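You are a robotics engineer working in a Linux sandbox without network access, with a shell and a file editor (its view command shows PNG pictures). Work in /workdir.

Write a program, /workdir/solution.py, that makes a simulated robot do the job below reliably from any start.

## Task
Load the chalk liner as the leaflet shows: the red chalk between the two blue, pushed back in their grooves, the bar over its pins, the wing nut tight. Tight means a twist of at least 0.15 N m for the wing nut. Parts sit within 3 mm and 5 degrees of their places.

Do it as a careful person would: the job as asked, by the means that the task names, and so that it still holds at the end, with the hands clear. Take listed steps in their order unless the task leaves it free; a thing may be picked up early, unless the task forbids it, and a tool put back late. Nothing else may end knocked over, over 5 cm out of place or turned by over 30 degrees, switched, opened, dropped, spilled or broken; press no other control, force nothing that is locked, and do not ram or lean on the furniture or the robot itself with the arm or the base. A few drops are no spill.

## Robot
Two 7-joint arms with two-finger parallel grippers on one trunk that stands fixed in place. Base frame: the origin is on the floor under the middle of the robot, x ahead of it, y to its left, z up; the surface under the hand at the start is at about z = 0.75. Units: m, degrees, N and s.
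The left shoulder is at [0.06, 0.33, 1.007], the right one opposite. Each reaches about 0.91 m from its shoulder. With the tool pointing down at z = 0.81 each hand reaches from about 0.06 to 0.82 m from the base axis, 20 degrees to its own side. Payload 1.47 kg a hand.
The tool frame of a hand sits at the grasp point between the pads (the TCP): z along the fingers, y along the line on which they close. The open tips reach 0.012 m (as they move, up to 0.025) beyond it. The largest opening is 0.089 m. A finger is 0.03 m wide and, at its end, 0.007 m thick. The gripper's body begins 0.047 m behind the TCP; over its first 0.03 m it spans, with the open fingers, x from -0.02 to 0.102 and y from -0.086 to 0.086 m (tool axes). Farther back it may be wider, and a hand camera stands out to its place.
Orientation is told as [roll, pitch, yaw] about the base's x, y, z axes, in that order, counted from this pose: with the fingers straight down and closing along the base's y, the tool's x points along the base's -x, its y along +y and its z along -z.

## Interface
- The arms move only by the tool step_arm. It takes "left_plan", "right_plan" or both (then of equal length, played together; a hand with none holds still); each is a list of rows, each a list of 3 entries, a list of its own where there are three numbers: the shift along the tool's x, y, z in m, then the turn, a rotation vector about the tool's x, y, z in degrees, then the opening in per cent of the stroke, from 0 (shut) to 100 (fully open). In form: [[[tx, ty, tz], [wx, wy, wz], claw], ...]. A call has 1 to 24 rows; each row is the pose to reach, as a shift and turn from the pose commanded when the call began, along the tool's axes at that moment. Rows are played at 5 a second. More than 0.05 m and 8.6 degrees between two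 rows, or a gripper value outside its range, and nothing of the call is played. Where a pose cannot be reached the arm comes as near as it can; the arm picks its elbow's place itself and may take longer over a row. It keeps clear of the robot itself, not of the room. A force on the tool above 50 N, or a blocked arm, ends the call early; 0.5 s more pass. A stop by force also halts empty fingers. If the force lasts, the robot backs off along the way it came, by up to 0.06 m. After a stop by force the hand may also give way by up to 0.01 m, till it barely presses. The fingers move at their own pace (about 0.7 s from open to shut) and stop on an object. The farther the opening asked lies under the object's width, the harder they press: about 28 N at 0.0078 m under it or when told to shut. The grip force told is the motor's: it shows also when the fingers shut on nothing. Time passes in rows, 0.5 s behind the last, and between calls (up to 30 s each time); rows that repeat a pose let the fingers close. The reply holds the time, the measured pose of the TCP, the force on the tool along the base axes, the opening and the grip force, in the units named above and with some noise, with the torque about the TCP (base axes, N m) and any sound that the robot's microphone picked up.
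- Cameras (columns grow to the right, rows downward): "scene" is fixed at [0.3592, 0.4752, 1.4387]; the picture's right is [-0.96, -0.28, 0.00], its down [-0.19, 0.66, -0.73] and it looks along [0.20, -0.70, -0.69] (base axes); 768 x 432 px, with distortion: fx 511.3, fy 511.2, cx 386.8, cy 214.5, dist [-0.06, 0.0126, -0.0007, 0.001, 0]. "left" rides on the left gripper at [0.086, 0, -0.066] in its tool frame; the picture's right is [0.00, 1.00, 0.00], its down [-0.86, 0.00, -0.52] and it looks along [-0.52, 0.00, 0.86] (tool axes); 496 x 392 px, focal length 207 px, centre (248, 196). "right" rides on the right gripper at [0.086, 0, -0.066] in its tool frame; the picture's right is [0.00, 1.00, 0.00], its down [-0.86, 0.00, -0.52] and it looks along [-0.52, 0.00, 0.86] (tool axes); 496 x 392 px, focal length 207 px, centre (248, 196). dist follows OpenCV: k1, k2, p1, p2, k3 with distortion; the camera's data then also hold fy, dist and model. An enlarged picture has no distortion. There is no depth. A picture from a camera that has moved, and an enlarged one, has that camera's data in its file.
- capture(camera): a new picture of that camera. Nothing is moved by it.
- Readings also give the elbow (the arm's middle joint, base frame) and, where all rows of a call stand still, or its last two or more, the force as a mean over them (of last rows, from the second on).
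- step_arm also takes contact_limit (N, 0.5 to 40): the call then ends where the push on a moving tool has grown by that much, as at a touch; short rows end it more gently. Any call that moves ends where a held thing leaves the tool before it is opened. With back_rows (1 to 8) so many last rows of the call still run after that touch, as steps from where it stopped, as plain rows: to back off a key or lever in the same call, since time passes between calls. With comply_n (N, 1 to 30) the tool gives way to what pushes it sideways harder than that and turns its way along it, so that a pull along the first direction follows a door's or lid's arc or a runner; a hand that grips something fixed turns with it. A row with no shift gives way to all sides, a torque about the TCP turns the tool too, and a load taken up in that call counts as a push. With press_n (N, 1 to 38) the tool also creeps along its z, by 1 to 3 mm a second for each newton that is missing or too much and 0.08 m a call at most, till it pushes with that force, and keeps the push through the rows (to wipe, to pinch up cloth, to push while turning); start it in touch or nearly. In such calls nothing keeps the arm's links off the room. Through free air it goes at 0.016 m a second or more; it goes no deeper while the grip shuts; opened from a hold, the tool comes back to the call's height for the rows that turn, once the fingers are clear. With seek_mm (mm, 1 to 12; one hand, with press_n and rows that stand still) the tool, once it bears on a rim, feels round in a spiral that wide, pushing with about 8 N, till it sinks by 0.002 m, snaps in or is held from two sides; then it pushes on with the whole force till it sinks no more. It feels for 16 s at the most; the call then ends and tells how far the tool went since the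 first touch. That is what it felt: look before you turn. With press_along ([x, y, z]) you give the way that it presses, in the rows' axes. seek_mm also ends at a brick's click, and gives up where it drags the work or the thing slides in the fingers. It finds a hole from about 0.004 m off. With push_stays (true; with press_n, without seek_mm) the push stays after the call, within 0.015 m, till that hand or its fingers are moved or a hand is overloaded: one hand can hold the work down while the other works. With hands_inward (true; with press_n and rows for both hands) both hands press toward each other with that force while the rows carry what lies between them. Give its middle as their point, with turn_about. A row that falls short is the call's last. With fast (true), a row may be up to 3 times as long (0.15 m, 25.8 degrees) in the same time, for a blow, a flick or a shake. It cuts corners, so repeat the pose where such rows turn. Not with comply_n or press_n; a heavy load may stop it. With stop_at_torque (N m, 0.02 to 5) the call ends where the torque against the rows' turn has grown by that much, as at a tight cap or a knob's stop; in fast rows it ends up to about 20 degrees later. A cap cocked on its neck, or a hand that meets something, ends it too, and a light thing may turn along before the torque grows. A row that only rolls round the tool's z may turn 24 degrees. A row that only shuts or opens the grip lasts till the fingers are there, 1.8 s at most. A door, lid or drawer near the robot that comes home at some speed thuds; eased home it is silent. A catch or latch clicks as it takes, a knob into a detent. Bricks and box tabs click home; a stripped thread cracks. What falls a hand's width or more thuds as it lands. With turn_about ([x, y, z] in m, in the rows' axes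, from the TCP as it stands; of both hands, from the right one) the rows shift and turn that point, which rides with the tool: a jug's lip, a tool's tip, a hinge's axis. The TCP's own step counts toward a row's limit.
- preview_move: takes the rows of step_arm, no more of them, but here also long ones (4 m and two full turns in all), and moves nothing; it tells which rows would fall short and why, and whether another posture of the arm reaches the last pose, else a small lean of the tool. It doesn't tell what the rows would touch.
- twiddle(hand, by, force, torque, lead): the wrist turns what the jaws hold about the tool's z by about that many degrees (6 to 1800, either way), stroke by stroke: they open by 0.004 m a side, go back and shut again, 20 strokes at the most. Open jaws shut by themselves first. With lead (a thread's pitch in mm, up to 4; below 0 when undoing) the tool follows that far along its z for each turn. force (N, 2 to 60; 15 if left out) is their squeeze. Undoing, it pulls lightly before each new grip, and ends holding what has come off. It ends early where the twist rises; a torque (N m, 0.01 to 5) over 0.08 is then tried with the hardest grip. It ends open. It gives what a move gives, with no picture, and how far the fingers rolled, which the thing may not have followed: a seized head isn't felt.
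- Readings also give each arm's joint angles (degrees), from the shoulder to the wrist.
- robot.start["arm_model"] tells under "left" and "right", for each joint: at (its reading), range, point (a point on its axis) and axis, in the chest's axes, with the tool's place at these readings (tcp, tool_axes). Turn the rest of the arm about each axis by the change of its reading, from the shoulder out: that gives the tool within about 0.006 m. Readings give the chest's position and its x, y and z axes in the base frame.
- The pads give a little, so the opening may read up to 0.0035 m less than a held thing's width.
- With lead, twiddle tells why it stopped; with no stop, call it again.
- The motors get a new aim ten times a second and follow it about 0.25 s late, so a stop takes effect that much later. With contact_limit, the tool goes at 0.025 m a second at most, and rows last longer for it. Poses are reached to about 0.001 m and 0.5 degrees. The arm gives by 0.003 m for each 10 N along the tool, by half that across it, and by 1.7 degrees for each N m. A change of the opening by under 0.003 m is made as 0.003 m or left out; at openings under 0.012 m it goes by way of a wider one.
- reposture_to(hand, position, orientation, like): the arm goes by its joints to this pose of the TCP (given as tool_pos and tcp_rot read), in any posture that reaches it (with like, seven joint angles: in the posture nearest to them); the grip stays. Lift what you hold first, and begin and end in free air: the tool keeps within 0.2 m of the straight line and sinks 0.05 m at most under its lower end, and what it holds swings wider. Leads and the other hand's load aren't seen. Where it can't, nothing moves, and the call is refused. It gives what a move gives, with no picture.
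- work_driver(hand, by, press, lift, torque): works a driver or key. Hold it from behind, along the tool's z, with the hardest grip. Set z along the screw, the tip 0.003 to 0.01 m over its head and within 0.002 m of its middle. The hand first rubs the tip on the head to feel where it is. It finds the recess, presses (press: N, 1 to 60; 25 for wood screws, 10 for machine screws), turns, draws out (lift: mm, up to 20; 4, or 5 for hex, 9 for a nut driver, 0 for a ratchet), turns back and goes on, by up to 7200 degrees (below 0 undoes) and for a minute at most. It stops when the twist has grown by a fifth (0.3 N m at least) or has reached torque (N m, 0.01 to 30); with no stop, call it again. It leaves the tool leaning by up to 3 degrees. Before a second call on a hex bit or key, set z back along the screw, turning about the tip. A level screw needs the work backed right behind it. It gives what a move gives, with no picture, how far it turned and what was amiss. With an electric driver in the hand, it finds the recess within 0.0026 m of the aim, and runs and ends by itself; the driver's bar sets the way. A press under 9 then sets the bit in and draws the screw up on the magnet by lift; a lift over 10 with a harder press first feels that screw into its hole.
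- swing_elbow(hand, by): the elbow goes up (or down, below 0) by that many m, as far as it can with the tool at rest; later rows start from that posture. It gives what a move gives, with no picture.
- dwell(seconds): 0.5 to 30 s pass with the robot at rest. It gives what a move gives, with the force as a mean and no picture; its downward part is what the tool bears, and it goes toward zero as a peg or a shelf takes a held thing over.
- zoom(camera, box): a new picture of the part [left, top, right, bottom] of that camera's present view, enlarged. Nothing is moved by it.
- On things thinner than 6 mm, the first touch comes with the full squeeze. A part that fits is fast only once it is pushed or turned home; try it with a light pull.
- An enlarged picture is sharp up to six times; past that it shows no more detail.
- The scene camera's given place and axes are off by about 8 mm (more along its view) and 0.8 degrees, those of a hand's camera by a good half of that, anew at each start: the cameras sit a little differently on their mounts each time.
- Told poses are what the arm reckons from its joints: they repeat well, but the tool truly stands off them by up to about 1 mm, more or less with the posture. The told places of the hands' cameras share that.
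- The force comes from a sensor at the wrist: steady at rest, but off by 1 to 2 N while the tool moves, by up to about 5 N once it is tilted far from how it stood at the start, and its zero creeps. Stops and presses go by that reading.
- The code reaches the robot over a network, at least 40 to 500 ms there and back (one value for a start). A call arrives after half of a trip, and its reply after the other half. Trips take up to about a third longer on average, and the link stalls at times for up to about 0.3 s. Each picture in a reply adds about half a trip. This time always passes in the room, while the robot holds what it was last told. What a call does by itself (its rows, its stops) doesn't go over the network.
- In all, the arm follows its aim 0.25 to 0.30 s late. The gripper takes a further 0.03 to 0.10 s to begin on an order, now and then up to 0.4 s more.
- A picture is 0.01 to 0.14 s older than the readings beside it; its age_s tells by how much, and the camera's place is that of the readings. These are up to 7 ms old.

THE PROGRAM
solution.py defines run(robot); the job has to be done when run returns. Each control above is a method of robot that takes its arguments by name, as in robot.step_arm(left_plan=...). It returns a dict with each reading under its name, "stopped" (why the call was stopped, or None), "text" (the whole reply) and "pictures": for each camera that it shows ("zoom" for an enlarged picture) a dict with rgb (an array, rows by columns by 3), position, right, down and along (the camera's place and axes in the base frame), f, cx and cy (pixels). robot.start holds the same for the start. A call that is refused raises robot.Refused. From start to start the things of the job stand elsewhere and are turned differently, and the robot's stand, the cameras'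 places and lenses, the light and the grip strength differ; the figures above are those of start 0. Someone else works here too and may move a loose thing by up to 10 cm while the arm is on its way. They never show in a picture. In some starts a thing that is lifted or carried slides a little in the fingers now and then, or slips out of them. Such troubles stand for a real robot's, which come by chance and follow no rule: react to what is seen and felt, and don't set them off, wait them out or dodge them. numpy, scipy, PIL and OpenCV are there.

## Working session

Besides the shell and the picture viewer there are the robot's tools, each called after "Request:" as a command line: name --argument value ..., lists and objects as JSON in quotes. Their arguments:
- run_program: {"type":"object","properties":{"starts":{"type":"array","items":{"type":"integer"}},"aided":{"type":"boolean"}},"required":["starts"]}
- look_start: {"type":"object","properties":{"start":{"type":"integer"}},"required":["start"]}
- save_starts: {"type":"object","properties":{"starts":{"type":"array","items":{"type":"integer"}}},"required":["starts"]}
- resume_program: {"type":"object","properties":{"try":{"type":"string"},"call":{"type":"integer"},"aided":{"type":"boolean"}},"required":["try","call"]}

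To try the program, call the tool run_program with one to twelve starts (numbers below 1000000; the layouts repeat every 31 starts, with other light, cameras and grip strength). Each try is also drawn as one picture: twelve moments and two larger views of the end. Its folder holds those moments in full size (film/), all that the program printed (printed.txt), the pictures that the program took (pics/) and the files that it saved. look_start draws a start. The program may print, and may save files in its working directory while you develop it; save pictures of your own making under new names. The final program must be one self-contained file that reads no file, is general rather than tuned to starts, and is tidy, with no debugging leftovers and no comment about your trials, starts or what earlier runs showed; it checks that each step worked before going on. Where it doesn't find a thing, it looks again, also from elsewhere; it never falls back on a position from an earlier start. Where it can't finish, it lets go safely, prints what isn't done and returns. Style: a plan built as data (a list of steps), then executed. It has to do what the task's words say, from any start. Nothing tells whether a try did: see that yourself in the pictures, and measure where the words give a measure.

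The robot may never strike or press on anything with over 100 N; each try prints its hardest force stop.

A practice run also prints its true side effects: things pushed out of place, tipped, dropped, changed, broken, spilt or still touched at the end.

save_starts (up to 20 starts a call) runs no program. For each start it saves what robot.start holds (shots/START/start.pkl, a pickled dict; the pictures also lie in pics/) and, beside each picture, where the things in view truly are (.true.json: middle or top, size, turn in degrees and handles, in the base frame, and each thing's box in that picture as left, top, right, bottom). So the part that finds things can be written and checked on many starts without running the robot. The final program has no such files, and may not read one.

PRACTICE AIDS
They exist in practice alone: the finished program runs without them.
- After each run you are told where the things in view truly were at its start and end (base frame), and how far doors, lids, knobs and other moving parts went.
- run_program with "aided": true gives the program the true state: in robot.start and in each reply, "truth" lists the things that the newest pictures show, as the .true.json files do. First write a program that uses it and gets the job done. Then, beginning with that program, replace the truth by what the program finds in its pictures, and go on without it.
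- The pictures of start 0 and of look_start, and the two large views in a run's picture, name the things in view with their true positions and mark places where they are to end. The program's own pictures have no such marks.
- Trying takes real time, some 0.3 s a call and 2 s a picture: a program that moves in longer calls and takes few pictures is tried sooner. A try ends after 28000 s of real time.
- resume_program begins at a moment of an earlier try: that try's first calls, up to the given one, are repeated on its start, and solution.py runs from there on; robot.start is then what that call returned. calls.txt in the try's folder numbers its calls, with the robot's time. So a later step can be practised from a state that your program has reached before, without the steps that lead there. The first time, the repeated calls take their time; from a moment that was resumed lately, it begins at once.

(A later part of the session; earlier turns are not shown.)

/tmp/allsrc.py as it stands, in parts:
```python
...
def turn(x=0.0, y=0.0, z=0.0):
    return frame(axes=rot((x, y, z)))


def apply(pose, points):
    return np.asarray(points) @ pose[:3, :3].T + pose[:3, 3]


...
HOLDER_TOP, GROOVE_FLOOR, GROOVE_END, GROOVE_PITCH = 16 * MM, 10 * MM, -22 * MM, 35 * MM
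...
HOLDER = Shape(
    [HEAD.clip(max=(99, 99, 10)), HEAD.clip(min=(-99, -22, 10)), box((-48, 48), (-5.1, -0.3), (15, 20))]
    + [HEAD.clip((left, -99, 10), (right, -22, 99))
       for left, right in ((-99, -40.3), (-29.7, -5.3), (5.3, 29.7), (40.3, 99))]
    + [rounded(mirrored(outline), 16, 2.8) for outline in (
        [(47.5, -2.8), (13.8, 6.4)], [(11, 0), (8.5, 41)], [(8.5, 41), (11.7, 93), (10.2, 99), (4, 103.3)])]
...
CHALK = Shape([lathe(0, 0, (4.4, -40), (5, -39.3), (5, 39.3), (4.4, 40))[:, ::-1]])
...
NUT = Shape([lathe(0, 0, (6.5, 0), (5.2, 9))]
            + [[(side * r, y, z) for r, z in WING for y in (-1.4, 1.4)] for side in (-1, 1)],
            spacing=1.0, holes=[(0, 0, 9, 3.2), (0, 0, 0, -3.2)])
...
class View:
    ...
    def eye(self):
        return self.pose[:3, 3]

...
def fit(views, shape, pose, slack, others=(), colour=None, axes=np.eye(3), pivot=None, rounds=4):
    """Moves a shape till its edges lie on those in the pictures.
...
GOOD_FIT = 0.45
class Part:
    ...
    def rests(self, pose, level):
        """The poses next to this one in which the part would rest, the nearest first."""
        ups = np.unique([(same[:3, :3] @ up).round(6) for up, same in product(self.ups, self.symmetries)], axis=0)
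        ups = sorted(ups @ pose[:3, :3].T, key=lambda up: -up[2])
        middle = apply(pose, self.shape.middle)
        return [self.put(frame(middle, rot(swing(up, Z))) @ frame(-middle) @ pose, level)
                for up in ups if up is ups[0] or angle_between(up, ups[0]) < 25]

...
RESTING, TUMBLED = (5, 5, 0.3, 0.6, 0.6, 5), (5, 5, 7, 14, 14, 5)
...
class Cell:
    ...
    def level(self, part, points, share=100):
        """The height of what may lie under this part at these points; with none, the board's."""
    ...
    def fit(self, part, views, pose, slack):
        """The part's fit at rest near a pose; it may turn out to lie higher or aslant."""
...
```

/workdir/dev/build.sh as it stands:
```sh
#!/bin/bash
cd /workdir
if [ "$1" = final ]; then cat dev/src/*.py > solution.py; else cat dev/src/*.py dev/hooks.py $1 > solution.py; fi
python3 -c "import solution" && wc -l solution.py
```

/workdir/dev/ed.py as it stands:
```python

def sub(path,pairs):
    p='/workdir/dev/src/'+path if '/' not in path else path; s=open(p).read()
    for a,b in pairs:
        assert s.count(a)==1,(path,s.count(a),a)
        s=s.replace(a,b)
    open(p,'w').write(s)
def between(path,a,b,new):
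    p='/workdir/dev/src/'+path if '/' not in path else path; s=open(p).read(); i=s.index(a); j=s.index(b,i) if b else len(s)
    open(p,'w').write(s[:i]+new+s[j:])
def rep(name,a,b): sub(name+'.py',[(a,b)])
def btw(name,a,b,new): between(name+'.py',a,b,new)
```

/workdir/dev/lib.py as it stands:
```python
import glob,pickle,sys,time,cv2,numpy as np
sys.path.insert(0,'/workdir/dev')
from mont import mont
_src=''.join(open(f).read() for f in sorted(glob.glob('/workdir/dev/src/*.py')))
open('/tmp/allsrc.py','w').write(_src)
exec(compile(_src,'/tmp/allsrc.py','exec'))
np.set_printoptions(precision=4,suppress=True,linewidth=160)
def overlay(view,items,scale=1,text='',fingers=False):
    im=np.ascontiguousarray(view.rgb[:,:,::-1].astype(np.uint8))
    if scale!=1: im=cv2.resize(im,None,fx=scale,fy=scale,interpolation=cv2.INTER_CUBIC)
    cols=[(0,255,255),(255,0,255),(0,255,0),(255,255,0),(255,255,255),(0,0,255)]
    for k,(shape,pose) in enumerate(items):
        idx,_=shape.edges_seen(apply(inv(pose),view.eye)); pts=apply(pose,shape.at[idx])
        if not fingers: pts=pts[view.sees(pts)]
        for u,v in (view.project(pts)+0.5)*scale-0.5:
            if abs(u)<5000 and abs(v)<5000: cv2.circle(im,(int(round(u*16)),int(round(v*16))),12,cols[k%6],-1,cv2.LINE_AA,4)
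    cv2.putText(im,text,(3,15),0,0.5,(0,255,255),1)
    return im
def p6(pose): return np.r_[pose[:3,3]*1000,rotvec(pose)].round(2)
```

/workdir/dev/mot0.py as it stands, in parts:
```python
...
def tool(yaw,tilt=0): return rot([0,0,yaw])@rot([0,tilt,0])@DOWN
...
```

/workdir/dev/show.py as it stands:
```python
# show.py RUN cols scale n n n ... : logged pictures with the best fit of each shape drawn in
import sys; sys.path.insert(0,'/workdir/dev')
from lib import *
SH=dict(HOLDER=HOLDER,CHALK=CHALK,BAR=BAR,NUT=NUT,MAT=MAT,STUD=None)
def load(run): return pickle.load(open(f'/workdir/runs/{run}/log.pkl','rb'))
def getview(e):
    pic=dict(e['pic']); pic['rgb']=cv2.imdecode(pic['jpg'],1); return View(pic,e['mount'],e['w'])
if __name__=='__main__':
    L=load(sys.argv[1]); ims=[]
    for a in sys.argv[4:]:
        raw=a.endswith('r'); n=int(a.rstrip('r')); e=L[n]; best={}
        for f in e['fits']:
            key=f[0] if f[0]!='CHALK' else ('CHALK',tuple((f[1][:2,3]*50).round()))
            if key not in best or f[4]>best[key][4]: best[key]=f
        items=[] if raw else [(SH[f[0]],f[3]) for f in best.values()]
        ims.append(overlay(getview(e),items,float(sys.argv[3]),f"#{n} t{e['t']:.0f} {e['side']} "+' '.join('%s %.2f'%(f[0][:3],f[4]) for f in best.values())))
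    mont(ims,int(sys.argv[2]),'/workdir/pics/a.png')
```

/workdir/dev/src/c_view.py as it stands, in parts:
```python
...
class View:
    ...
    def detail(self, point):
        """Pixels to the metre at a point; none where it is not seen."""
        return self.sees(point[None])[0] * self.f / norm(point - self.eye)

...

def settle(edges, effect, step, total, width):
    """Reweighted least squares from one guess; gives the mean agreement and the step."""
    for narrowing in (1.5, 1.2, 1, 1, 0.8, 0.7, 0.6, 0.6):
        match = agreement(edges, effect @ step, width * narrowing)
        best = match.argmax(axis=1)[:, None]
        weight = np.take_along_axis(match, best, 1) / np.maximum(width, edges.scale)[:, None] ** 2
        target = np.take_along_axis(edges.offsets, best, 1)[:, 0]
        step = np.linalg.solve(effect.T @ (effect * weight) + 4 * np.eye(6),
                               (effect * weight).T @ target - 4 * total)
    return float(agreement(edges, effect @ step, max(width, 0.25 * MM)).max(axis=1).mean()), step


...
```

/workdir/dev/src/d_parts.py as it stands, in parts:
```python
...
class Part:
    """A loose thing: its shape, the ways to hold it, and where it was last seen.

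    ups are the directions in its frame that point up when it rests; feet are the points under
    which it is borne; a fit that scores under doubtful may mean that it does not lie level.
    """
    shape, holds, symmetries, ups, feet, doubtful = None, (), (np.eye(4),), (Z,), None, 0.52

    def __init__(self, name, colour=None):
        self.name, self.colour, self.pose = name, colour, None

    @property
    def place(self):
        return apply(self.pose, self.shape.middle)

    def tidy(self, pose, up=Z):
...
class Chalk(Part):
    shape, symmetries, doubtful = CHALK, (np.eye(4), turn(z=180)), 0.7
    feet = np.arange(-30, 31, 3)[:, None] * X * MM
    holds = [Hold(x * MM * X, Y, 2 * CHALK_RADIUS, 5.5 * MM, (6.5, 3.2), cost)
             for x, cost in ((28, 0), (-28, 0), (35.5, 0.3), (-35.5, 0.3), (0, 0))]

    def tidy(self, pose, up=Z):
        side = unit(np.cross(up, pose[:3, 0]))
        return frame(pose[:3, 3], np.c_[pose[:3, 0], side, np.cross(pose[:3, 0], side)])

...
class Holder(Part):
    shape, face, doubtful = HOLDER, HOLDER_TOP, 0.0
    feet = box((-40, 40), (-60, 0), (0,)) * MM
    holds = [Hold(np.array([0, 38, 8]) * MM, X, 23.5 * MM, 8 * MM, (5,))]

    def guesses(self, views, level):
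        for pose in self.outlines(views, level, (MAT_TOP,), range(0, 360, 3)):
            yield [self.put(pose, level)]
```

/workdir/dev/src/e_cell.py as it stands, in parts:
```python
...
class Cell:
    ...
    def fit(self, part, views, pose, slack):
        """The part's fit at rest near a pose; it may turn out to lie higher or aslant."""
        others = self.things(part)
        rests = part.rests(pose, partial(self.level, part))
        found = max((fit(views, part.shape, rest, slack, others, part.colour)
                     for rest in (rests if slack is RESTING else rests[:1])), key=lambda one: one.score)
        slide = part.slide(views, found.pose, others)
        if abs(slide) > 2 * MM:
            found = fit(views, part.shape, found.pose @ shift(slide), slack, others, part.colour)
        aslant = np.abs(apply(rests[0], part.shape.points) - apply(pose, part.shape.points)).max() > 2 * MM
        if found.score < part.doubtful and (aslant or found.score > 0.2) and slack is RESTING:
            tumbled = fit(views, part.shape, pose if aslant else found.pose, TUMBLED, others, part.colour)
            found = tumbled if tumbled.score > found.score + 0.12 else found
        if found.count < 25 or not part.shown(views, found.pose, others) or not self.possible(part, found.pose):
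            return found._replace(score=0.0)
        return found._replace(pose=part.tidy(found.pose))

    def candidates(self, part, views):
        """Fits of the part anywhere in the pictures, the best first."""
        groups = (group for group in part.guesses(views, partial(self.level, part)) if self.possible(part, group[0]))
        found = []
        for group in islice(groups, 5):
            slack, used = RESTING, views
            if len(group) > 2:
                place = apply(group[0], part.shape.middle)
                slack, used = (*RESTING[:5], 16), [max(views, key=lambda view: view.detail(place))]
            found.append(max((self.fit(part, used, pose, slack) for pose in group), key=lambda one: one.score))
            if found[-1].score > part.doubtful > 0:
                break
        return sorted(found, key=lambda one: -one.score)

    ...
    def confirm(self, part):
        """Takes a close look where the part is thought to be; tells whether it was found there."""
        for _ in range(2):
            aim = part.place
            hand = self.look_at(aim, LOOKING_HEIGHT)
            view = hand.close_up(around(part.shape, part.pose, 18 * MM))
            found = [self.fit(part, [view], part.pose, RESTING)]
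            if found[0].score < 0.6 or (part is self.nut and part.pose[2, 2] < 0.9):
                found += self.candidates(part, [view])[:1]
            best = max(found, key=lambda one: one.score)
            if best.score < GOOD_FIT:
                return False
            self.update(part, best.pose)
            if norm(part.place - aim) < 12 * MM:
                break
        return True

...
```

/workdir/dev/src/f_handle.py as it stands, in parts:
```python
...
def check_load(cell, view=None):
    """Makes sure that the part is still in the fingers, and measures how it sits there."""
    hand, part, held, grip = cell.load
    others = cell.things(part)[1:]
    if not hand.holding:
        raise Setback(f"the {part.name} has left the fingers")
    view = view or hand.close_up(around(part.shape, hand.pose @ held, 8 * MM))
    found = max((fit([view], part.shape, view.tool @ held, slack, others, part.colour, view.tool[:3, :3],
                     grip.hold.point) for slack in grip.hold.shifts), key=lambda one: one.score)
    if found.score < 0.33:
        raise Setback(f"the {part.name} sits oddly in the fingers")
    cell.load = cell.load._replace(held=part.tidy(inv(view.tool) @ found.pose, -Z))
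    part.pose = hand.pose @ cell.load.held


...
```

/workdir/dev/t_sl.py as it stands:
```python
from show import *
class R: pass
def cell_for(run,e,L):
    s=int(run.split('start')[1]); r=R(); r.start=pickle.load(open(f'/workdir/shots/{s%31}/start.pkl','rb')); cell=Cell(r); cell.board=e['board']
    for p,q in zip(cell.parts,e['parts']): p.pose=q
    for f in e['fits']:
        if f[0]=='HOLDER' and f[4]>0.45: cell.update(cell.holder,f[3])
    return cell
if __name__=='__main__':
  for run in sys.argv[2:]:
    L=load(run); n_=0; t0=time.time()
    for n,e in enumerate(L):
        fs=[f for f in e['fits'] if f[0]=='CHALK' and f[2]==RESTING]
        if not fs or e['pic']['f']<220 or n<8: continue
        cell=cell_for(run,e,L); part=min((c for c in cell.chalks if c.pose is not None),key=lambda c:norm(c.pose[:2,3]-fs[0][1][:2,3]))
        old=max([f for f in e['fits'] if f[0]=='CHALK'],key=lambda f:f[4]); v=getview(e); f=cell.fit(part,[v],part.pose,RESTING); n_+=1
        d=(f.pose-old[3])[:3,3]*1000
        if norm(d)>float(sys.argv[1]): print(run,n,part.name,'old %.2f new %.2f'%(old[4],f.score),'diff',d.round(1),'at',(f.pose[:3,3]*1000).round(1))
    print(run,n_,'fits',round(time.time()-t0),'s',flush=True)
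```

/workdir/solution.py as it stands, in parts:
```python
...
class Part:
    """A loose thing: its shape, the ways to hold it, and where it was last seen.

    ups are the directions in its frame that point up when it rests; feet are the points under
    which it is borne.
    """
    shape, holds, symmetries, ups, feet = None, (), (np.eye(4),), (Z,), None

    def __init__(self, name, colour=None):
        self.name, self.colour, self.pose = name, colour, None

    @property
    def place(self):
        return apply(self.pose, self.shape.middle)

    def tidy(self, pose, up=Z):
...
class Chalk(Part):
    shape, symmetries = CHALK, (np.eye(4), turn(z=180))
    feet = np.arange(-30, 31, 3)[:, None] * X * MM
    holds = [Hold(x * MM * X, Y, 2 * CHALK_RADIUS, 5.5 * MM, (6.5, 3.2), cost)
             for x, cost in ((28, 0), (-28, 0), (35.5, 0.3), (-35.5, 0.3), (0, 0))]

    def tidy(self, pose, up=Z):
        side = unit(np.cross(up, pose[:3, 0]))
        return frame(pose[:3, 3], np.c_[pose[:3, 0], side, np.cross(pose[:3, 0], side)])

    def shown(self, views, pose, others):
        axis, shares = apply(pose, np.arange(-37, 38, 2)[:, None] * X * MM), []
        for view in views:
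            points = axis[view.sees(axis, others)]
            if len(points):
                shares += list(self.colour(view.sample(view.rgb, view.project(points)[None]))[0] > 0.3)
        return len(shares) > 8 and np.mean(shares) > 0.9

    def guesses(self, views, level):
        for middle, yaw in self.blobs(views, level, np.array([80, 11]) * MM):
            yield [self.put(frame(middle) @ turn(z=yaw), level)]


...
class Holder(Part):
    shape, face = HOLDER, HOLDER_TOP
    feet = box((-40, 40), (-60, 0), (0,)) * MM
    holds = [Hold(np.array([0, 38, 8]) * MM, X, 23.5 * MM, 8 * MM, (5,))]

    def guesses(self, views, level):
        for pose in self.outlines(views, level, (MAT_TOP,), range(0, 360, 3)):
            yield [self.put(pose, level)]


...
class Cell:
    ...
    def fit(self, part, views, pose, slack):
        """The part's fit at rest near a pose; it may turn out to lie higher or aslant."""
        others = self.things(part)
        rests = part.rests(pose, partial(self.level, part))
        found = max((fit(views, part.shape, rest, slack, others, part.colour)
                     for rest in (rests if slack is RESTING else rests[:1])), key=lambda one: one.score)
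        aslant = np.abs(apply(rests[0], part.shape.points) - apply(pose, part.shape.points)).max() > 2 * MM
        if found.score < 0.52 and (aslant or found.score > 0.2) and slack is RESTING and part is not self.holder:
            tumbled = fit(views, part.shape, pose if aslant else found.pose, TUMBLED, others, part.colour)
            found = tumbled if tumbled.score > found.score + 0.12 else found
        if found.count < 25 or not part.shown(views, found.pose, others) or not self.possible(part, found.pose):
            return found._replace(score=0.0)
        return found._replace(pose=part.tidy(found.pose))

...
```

```bash
cd /workdir; grep -B3 -A2 "chalk #16 " runs/033_start17/printed.txt | cut -c1-170; grep -B2 -A2 "chalk #133 " runs/030_start28/printed.txt | cut -c1-170; python3 dev/show.py 033_start17 2 1.5 16 16r
```

```text
[ 119.7]   on_holder blue chalk [ 0.17 -4.78  0.09] 1.0
[ 124.2]   on_holder blue chalk [-0.5   1.53 -0.64] 0.6
[ 126.4]   see holder #16 score 0.67 n 626 moved [-0.   0.5 -0.3] at 625.7 -24.3 763.6 -0.5 -0.1 0.7
[ 126.4]   see blue chalk #16 True score 0.70 n 123 moved [ 1.  -2.3  0.1] at 661.9 -86.4 778.6 -0.1 -0.1 -90.0
[ 126.4]   on_holder blue chalk [ 0.48 -0.74 -0.56] 0.8
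done: a blue chalk back in the far groove
[ 756.5]   on_holder blue chalk [-0.1   0.27 -0.53] 0.6
[ 757.9]   see holder #133 score 0.71 n 334 moved [0.  0.1 0. ] at 709.5 -110.4 763.2 -0.3 -0.3 4.6
[ 757.9]   see blue chalk #133 True score 0.70 n 75 moved [ 0.3 -0.1 -0. ] at 749.4 -169.1 778.1 0.0 -0.0 94.2
[ 757.9]   on_holder blue chalk [ 0.15  0.16 -0.54] 0.5
[ 757.9]   on_holder bar [-0.04 -0.02 -0.05] 0.7
```

View /workdir/pics/a.png

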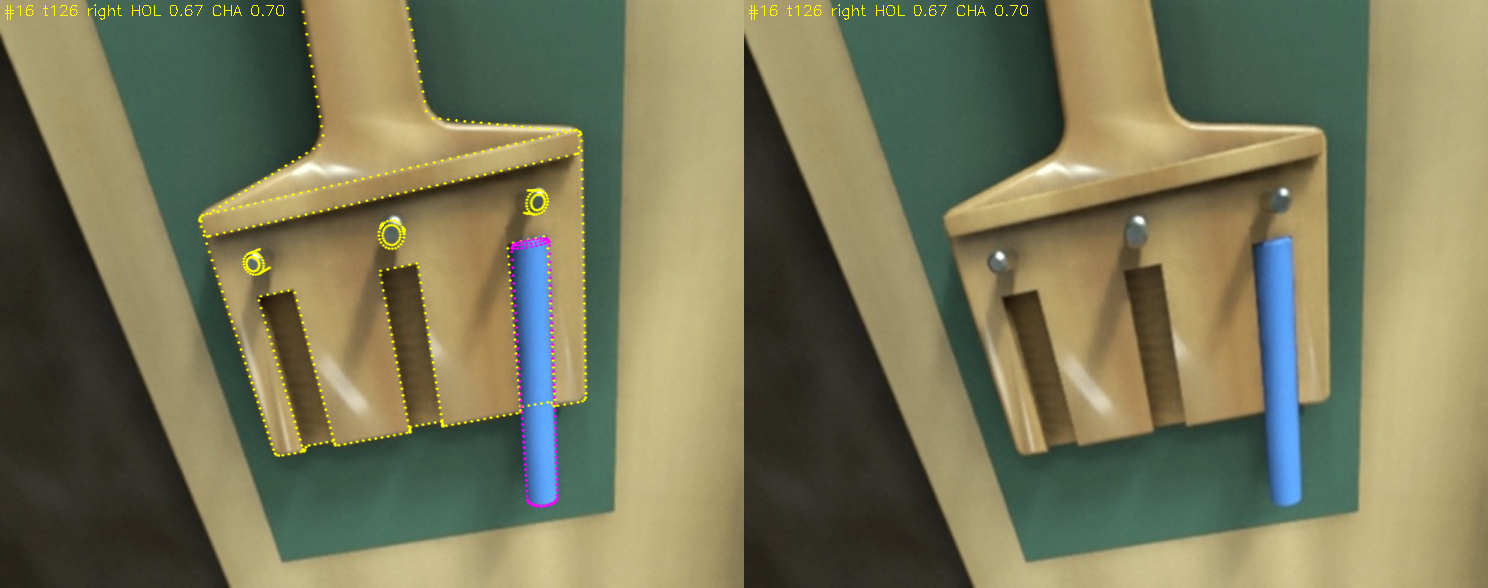

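```bash
cd /workdir; cat > /tmp/e5.py <<'E'
import sys; sys.path.insert(0,'/workdir/dev')
from ed import *
rep('d_parts','''    which it is borne; a fit that scores under doubtful may mean that it does not lie level.
    """
    shape, holds, symmetries, ups, feet, doubtful = None, (), (np.eye(4),), (Z,), None, 0.52
''','''    which it is borne.
    """
    shape, holds, symmetries, ups, feet = None, (), (np.eye(4),), (Z,), None
''')
rep('d_parts','shape, symmetries, doubtful = CHALK, (np.eye(4), turn(z=180)), 0.7','shape, symmetries = CHALK, (np.eye(4), turn(z=180))')
rep('d_parts','shape, face, doubtful = HOLDER, HOLDER_TOP, 0.0','shape, face = HOLDER, HOLDER_TOP')
rep('e_cell','if found.score < part.doubtful and (aslant or found.score > 0.2) and slack is RESTING:','if found.score < 0.52 and (aslant or found.score > 0.2) and slack is RESTING and part is not self.holder:')
btw('e_cell','''            slack, used = RESTING, views''','''        return sorted(found, key=lambda one: -one.score)''','''            slack, used = RESTING, views
            if part is self.nut:
                place = apply(group[0], NUT.middle)
                slack, used = (*RESTING[:5], 16), [max(views, key=lambda view: view.detail(place))]
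            found.append(max((self.fit(part, used, pose, slack) for pose in group), key=lambda one: one.score))
            if part is self.nut and found[-1].score > GOOD_FIT:
                break
''')
E
python3 /tmp/e5.py; cd dev; python3 t_sl.py 0.8 033_start1 033_start17 030_start28 033_start16 > /tmp/o1 & cd /workdir/dev; timeout 500 python3 t_find2.py 033_start17 033_start4 033_start1 033_start16 033_start9 033_start14 030_start18 030_start22 030_start28 026_start21 026_start6 026_start27; wait; cat /tmp/o1
```

```text
59 [(0.33, 7)]
60 [(0.45, 3)]
033_start17 l bal 0.95 [(0.26, 222), (0.0, 258), (0.0, 251), (0.0, 208), (0.0, 144)] 18s was False | r bal 0.96 [(0.4, 1), (0.3, 6), (0.13, 248), (0.0, 208), (0.0, 123)] 14s was False
43 [(0.64, 2)]
45 [(0.64, 2)]
033_start4 l bal 0.98 [(0.3, 67), (0.21, 419), (0.19, 217), (0.0, 226), (0.0, 242)] 13s was True | r bal 1.03 [(0.52, 1), (0.24, 82)] 5s was True
033_start1 l bal 0.94 [(0.49, 0)] 3s was True | r bal 0.93 [(0.62, 2), (0.0, 69)] 6s was True
033_start16 l bal 1.00 [(0.26, 235), (0.2, 429), (0.0, 267), (0.0, 243), (0.0, 355)] 13s was False | r bal 1.00 [(0.48, 1)] 3s was False
033_start9 l bal 1.00 [(0.75, 388), (0.38, 3)] 5s was False | r bal 1.00 [(0.4, 10), (0.3, 283), (0.27, 12), (0.22, 220), (0.0, 91)] 14s was False
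033_start14 l bal 1.06 [(0.55, 2)] 3s was True | r bal 1.05 [(0.46, 1)] 3s was True
030_start18 l bal 0.98 [(0.53, 6)] 3s was True | r bal 0.98 [(0.54, 2)] 3s was True
030_start22 l bal 1.01 [(0.55, 6)] 3s was True | r bal 1.02 [(0.41, 2), (0.37, 2), (0.31, 214), (0.15, 207), (0.0, 242)] 14s was True
030_start28 l bal 0.98 [(0.24, 127), (0.22, 163), (0.22, 333), (0.2, 418), (0.16, 104)] 13s was False | r bal 0.95 [(0.45, 2), (0.45, 2), (0.0, 89), (0.0, 155)] 12s was False
026_start21 l bal 0.95 [(0.69, 2), (0.32, 10)] 6s was True | r bal 0.98 [(0.53, 1), (0.0, 85)] 6s was True
026_start6 l bal 0.97 [(0.49, 5)] 3s was True | r bal 0.97 [(0.46, 1)] 3s was True
026_start27 l bal 1.00 [(0.58, 4)] 3s was True | r bal 0.95 [(0.54, 1)] 3s was True
033_start1 39 blue chalk old 0.63 new 0.00 diff [-31.2 -41.5  -4. ] at [ 625.9 -234.4  774.9]
033_start1 40 blue chalk old 0.89 new 0.60 diff [-0.2  0.6  4. ] at [ 666.9 -200.5  778.9]
033_start1 186 blue chalk old 0.68 new 0.57 diff [-0.9 -1.1 -5.1] at [ 592.4 -100.2  778.3]
033_start1 191 blue chalk old 0.64 new 0.62 diff [ 2.7 -1.2 -5.6] at [ 664.4 -106.3  778.2]
033_start1 195 red chalk old 0.70 new 0.88 diff [ -0.8 -12.6  -0. ] at [ 627.  -108.5  778. ]
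033_start1 196 red chalk old 0.68 new 0.83 diff [ -0.6 -14.   -0. ] at [ 627.5 -105.8  778.1]
033_start1 197 red chalk old 0.72 new 0.88 diff [-0.5 -9.1 -0. ] at [ 627.3 -105.6  778. ]
033_start1 198 red chalk old 0.68 new 0.82 diff [-0.4 -5.1 -0. ] at [ 626.5 -105.2  778. ]
033_start1 89 fits 6 s
033_start17 29 blue chalk old 0.27 new 0.00 diff [-39.    6.9   7.6] at [ 625.7 -235.2  775.3]
033_start17 94 fits 6 s
030_start28 9 blue chalk old 0.79 new 0.72 diff [ 0.1 -0.   1.5] at [ 720.4 -336.5  774.9]
030_start28 35 fits 3 s
033_start16 27 fits 2 s
```

```bash
cd /workdir; cat > /tmp/e6.py <<'E'
import sys; sys.path.insert(0,'/workdir/dev')
from ed import *
btw('e_cell','''            slack, used = RESTING, views''','''        return sorted(found, key=lambda one: -one.score)''','''            if part is self.nut:
                sharpest = max(views, key=lambda view: view.detail(apply(group[0], NUT.middle)))
                best = best_of(self.fit(part, [sharpest], pose, (*RESTING[:5], 16)) for pose in group)
                group = [best.pose]
            found.append(best_of(self.fit(part, views, pose, RESTING) for pose in group))
            if part is self.nut and found[-1].score > 0.55:
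                break
''')
rep('c_view','''def settle(''','''def best_of(fits):
    return max(fits, key=lambda one: one.score)


def settle(''')
rep('e_cell','''        found = max((fit(views, part.shape, rest, slack, others, part.colour)
                     for rest in (rests if slack is RESTING else rests[:1])), key=lambda one: one.score)''','''        found = best_of(fit(views, part.shape, rest, slack, others, part.colour)
                        for rest in (rests if slack is RESTING else rests[:1]))''')
rep('e_cell','best = max(found, key=lambda one: one.score)','best = best_of(found)')
rep('f_handle','''    found = max((fit([view], part.shape, view.tool @ held, slack, others, part.colour, view.tool[:3, :3],
                     grip.hold.point) for slack in grip.hold.shifts), key=lambda one: one.score)''','''    found = best_of(fit([view], part.shape, view.tool @ held, slack, others, part.colour, view.tool[:3, :3],
                        grip.hold.point) for slack in grip.hold.shifts)''')
E
python3 /tmp/e6.py; cd dev; python3 t_find2.py 033_start17 033_start4 033_start9 030_start28 & python3 t_find2.py 033_start16 030_start22 026_start21 033_start1; wait
```

```text
033_start16 l bal 1.00 [(0.22, 229), (0.21, 434), (0.0, 268), (0.0, 244), (0.0, 352)] 27s was False | r bal 1.00 [(0.57, 329), (0.43, 1), (0.43, 1)] 19s was False
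59 [(0.33, 8)]
60 [(0.45, 3), (0.31, 210), (0.0, 147)]
033_start17 l bal 0.95 [(0.0, 263), (0.0, 244), (0.0, 215), (0.0, 144), (0.0, 223)] 25s was False | r bal 0.96 [(0.35, 2), (0.25, 5), (0.16, 251), (0.0, 205), (0.0, 125)] 28s was False
030_start22 l bal 1.01 [(0.36, 6), (0.29, 411), (0.0, 10), (0.0, 403), (0.0, 424)] 24s was True | r bal 1.02 [(0.41, 2), (0.41, 2), (0.14, 203), (0.0, 245), (0.0, 214)] 29s was True
026_start21 l bal 0.95 [(0.72, 2), (0.48, 5)] 10s was True | r bal 0.98 [(0.5, 1), (0.5, 1), (0.19, 237), (0.0, 78), (0.0, 206)] 25s was True
43 [(0.64, 2)]
45 [(0.64, 2)]
033_start4 l bal 0.98 [(0.23, 64), (0.17, 216), (0.0, 419), (0.0, 226), (0.0, 240)] 25s was True | r bal 1.03 [(0.47, 1), (0.47, 1), (0.0, 88), (0.0, 197), (0.0, 172)] 23s was True
033_start9 l bal 1.00 [(0.38, 3), (0.0, 387), (0.0, 429), (0.0, 273), (0.0, 97)] 25s was False | r bal 1.00 [(0.36, 11), (0.22, 12), (0.19, 224), (0.0, 99), (0.0, 282)] 29s was False
033_start1 l bal 0.94 [(0.0, 0), (0.0, 189), (0.0, 263), (0.0, 231), (0.0, 220)] 24s was True | r bal 0.93 [(0.5, 2), (0.5, 2), (0.0, 71), (0.0, 147), (0.0, 239)] 31s was True
030_start28 l bal 0.98 [(0.37, 132), (0.24, 164), (0.22, 335), (0.0, 104), (0.0, 415)] 15s was False | r bal 0.95 [(0.41, 2), (0.41, 2), (0.16, 249), (0.0, 94), (0.0, 152)] 17s was False
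```

```bash
cd /workdir; cat > /tmp/e7.py <<'E'
import sys; sys.path.insert(0,'/workdir/dev')
from ed import *
btw('e_cell','''            if part is self.nut:
                sharpest''','''        return sorted(found, key=lambda one: -one.score)''','''            slack, used = RESTING, views
            if part is self.nut:
                place = apply(group[0], NUT.middle)
                slack, used = (*RESTING[:5], 16), [max(views, key=lambda view: view.detail(place))]
            found.append(best_of(self.fit(part, used, pose, slack) for pose in group))
            if part is self.nut and found[-1].score > GOOD_FIT:
                break
''')
E
python3 /tmp/e7.py; dev/build.sh
```

```text
2038 solution.py
```

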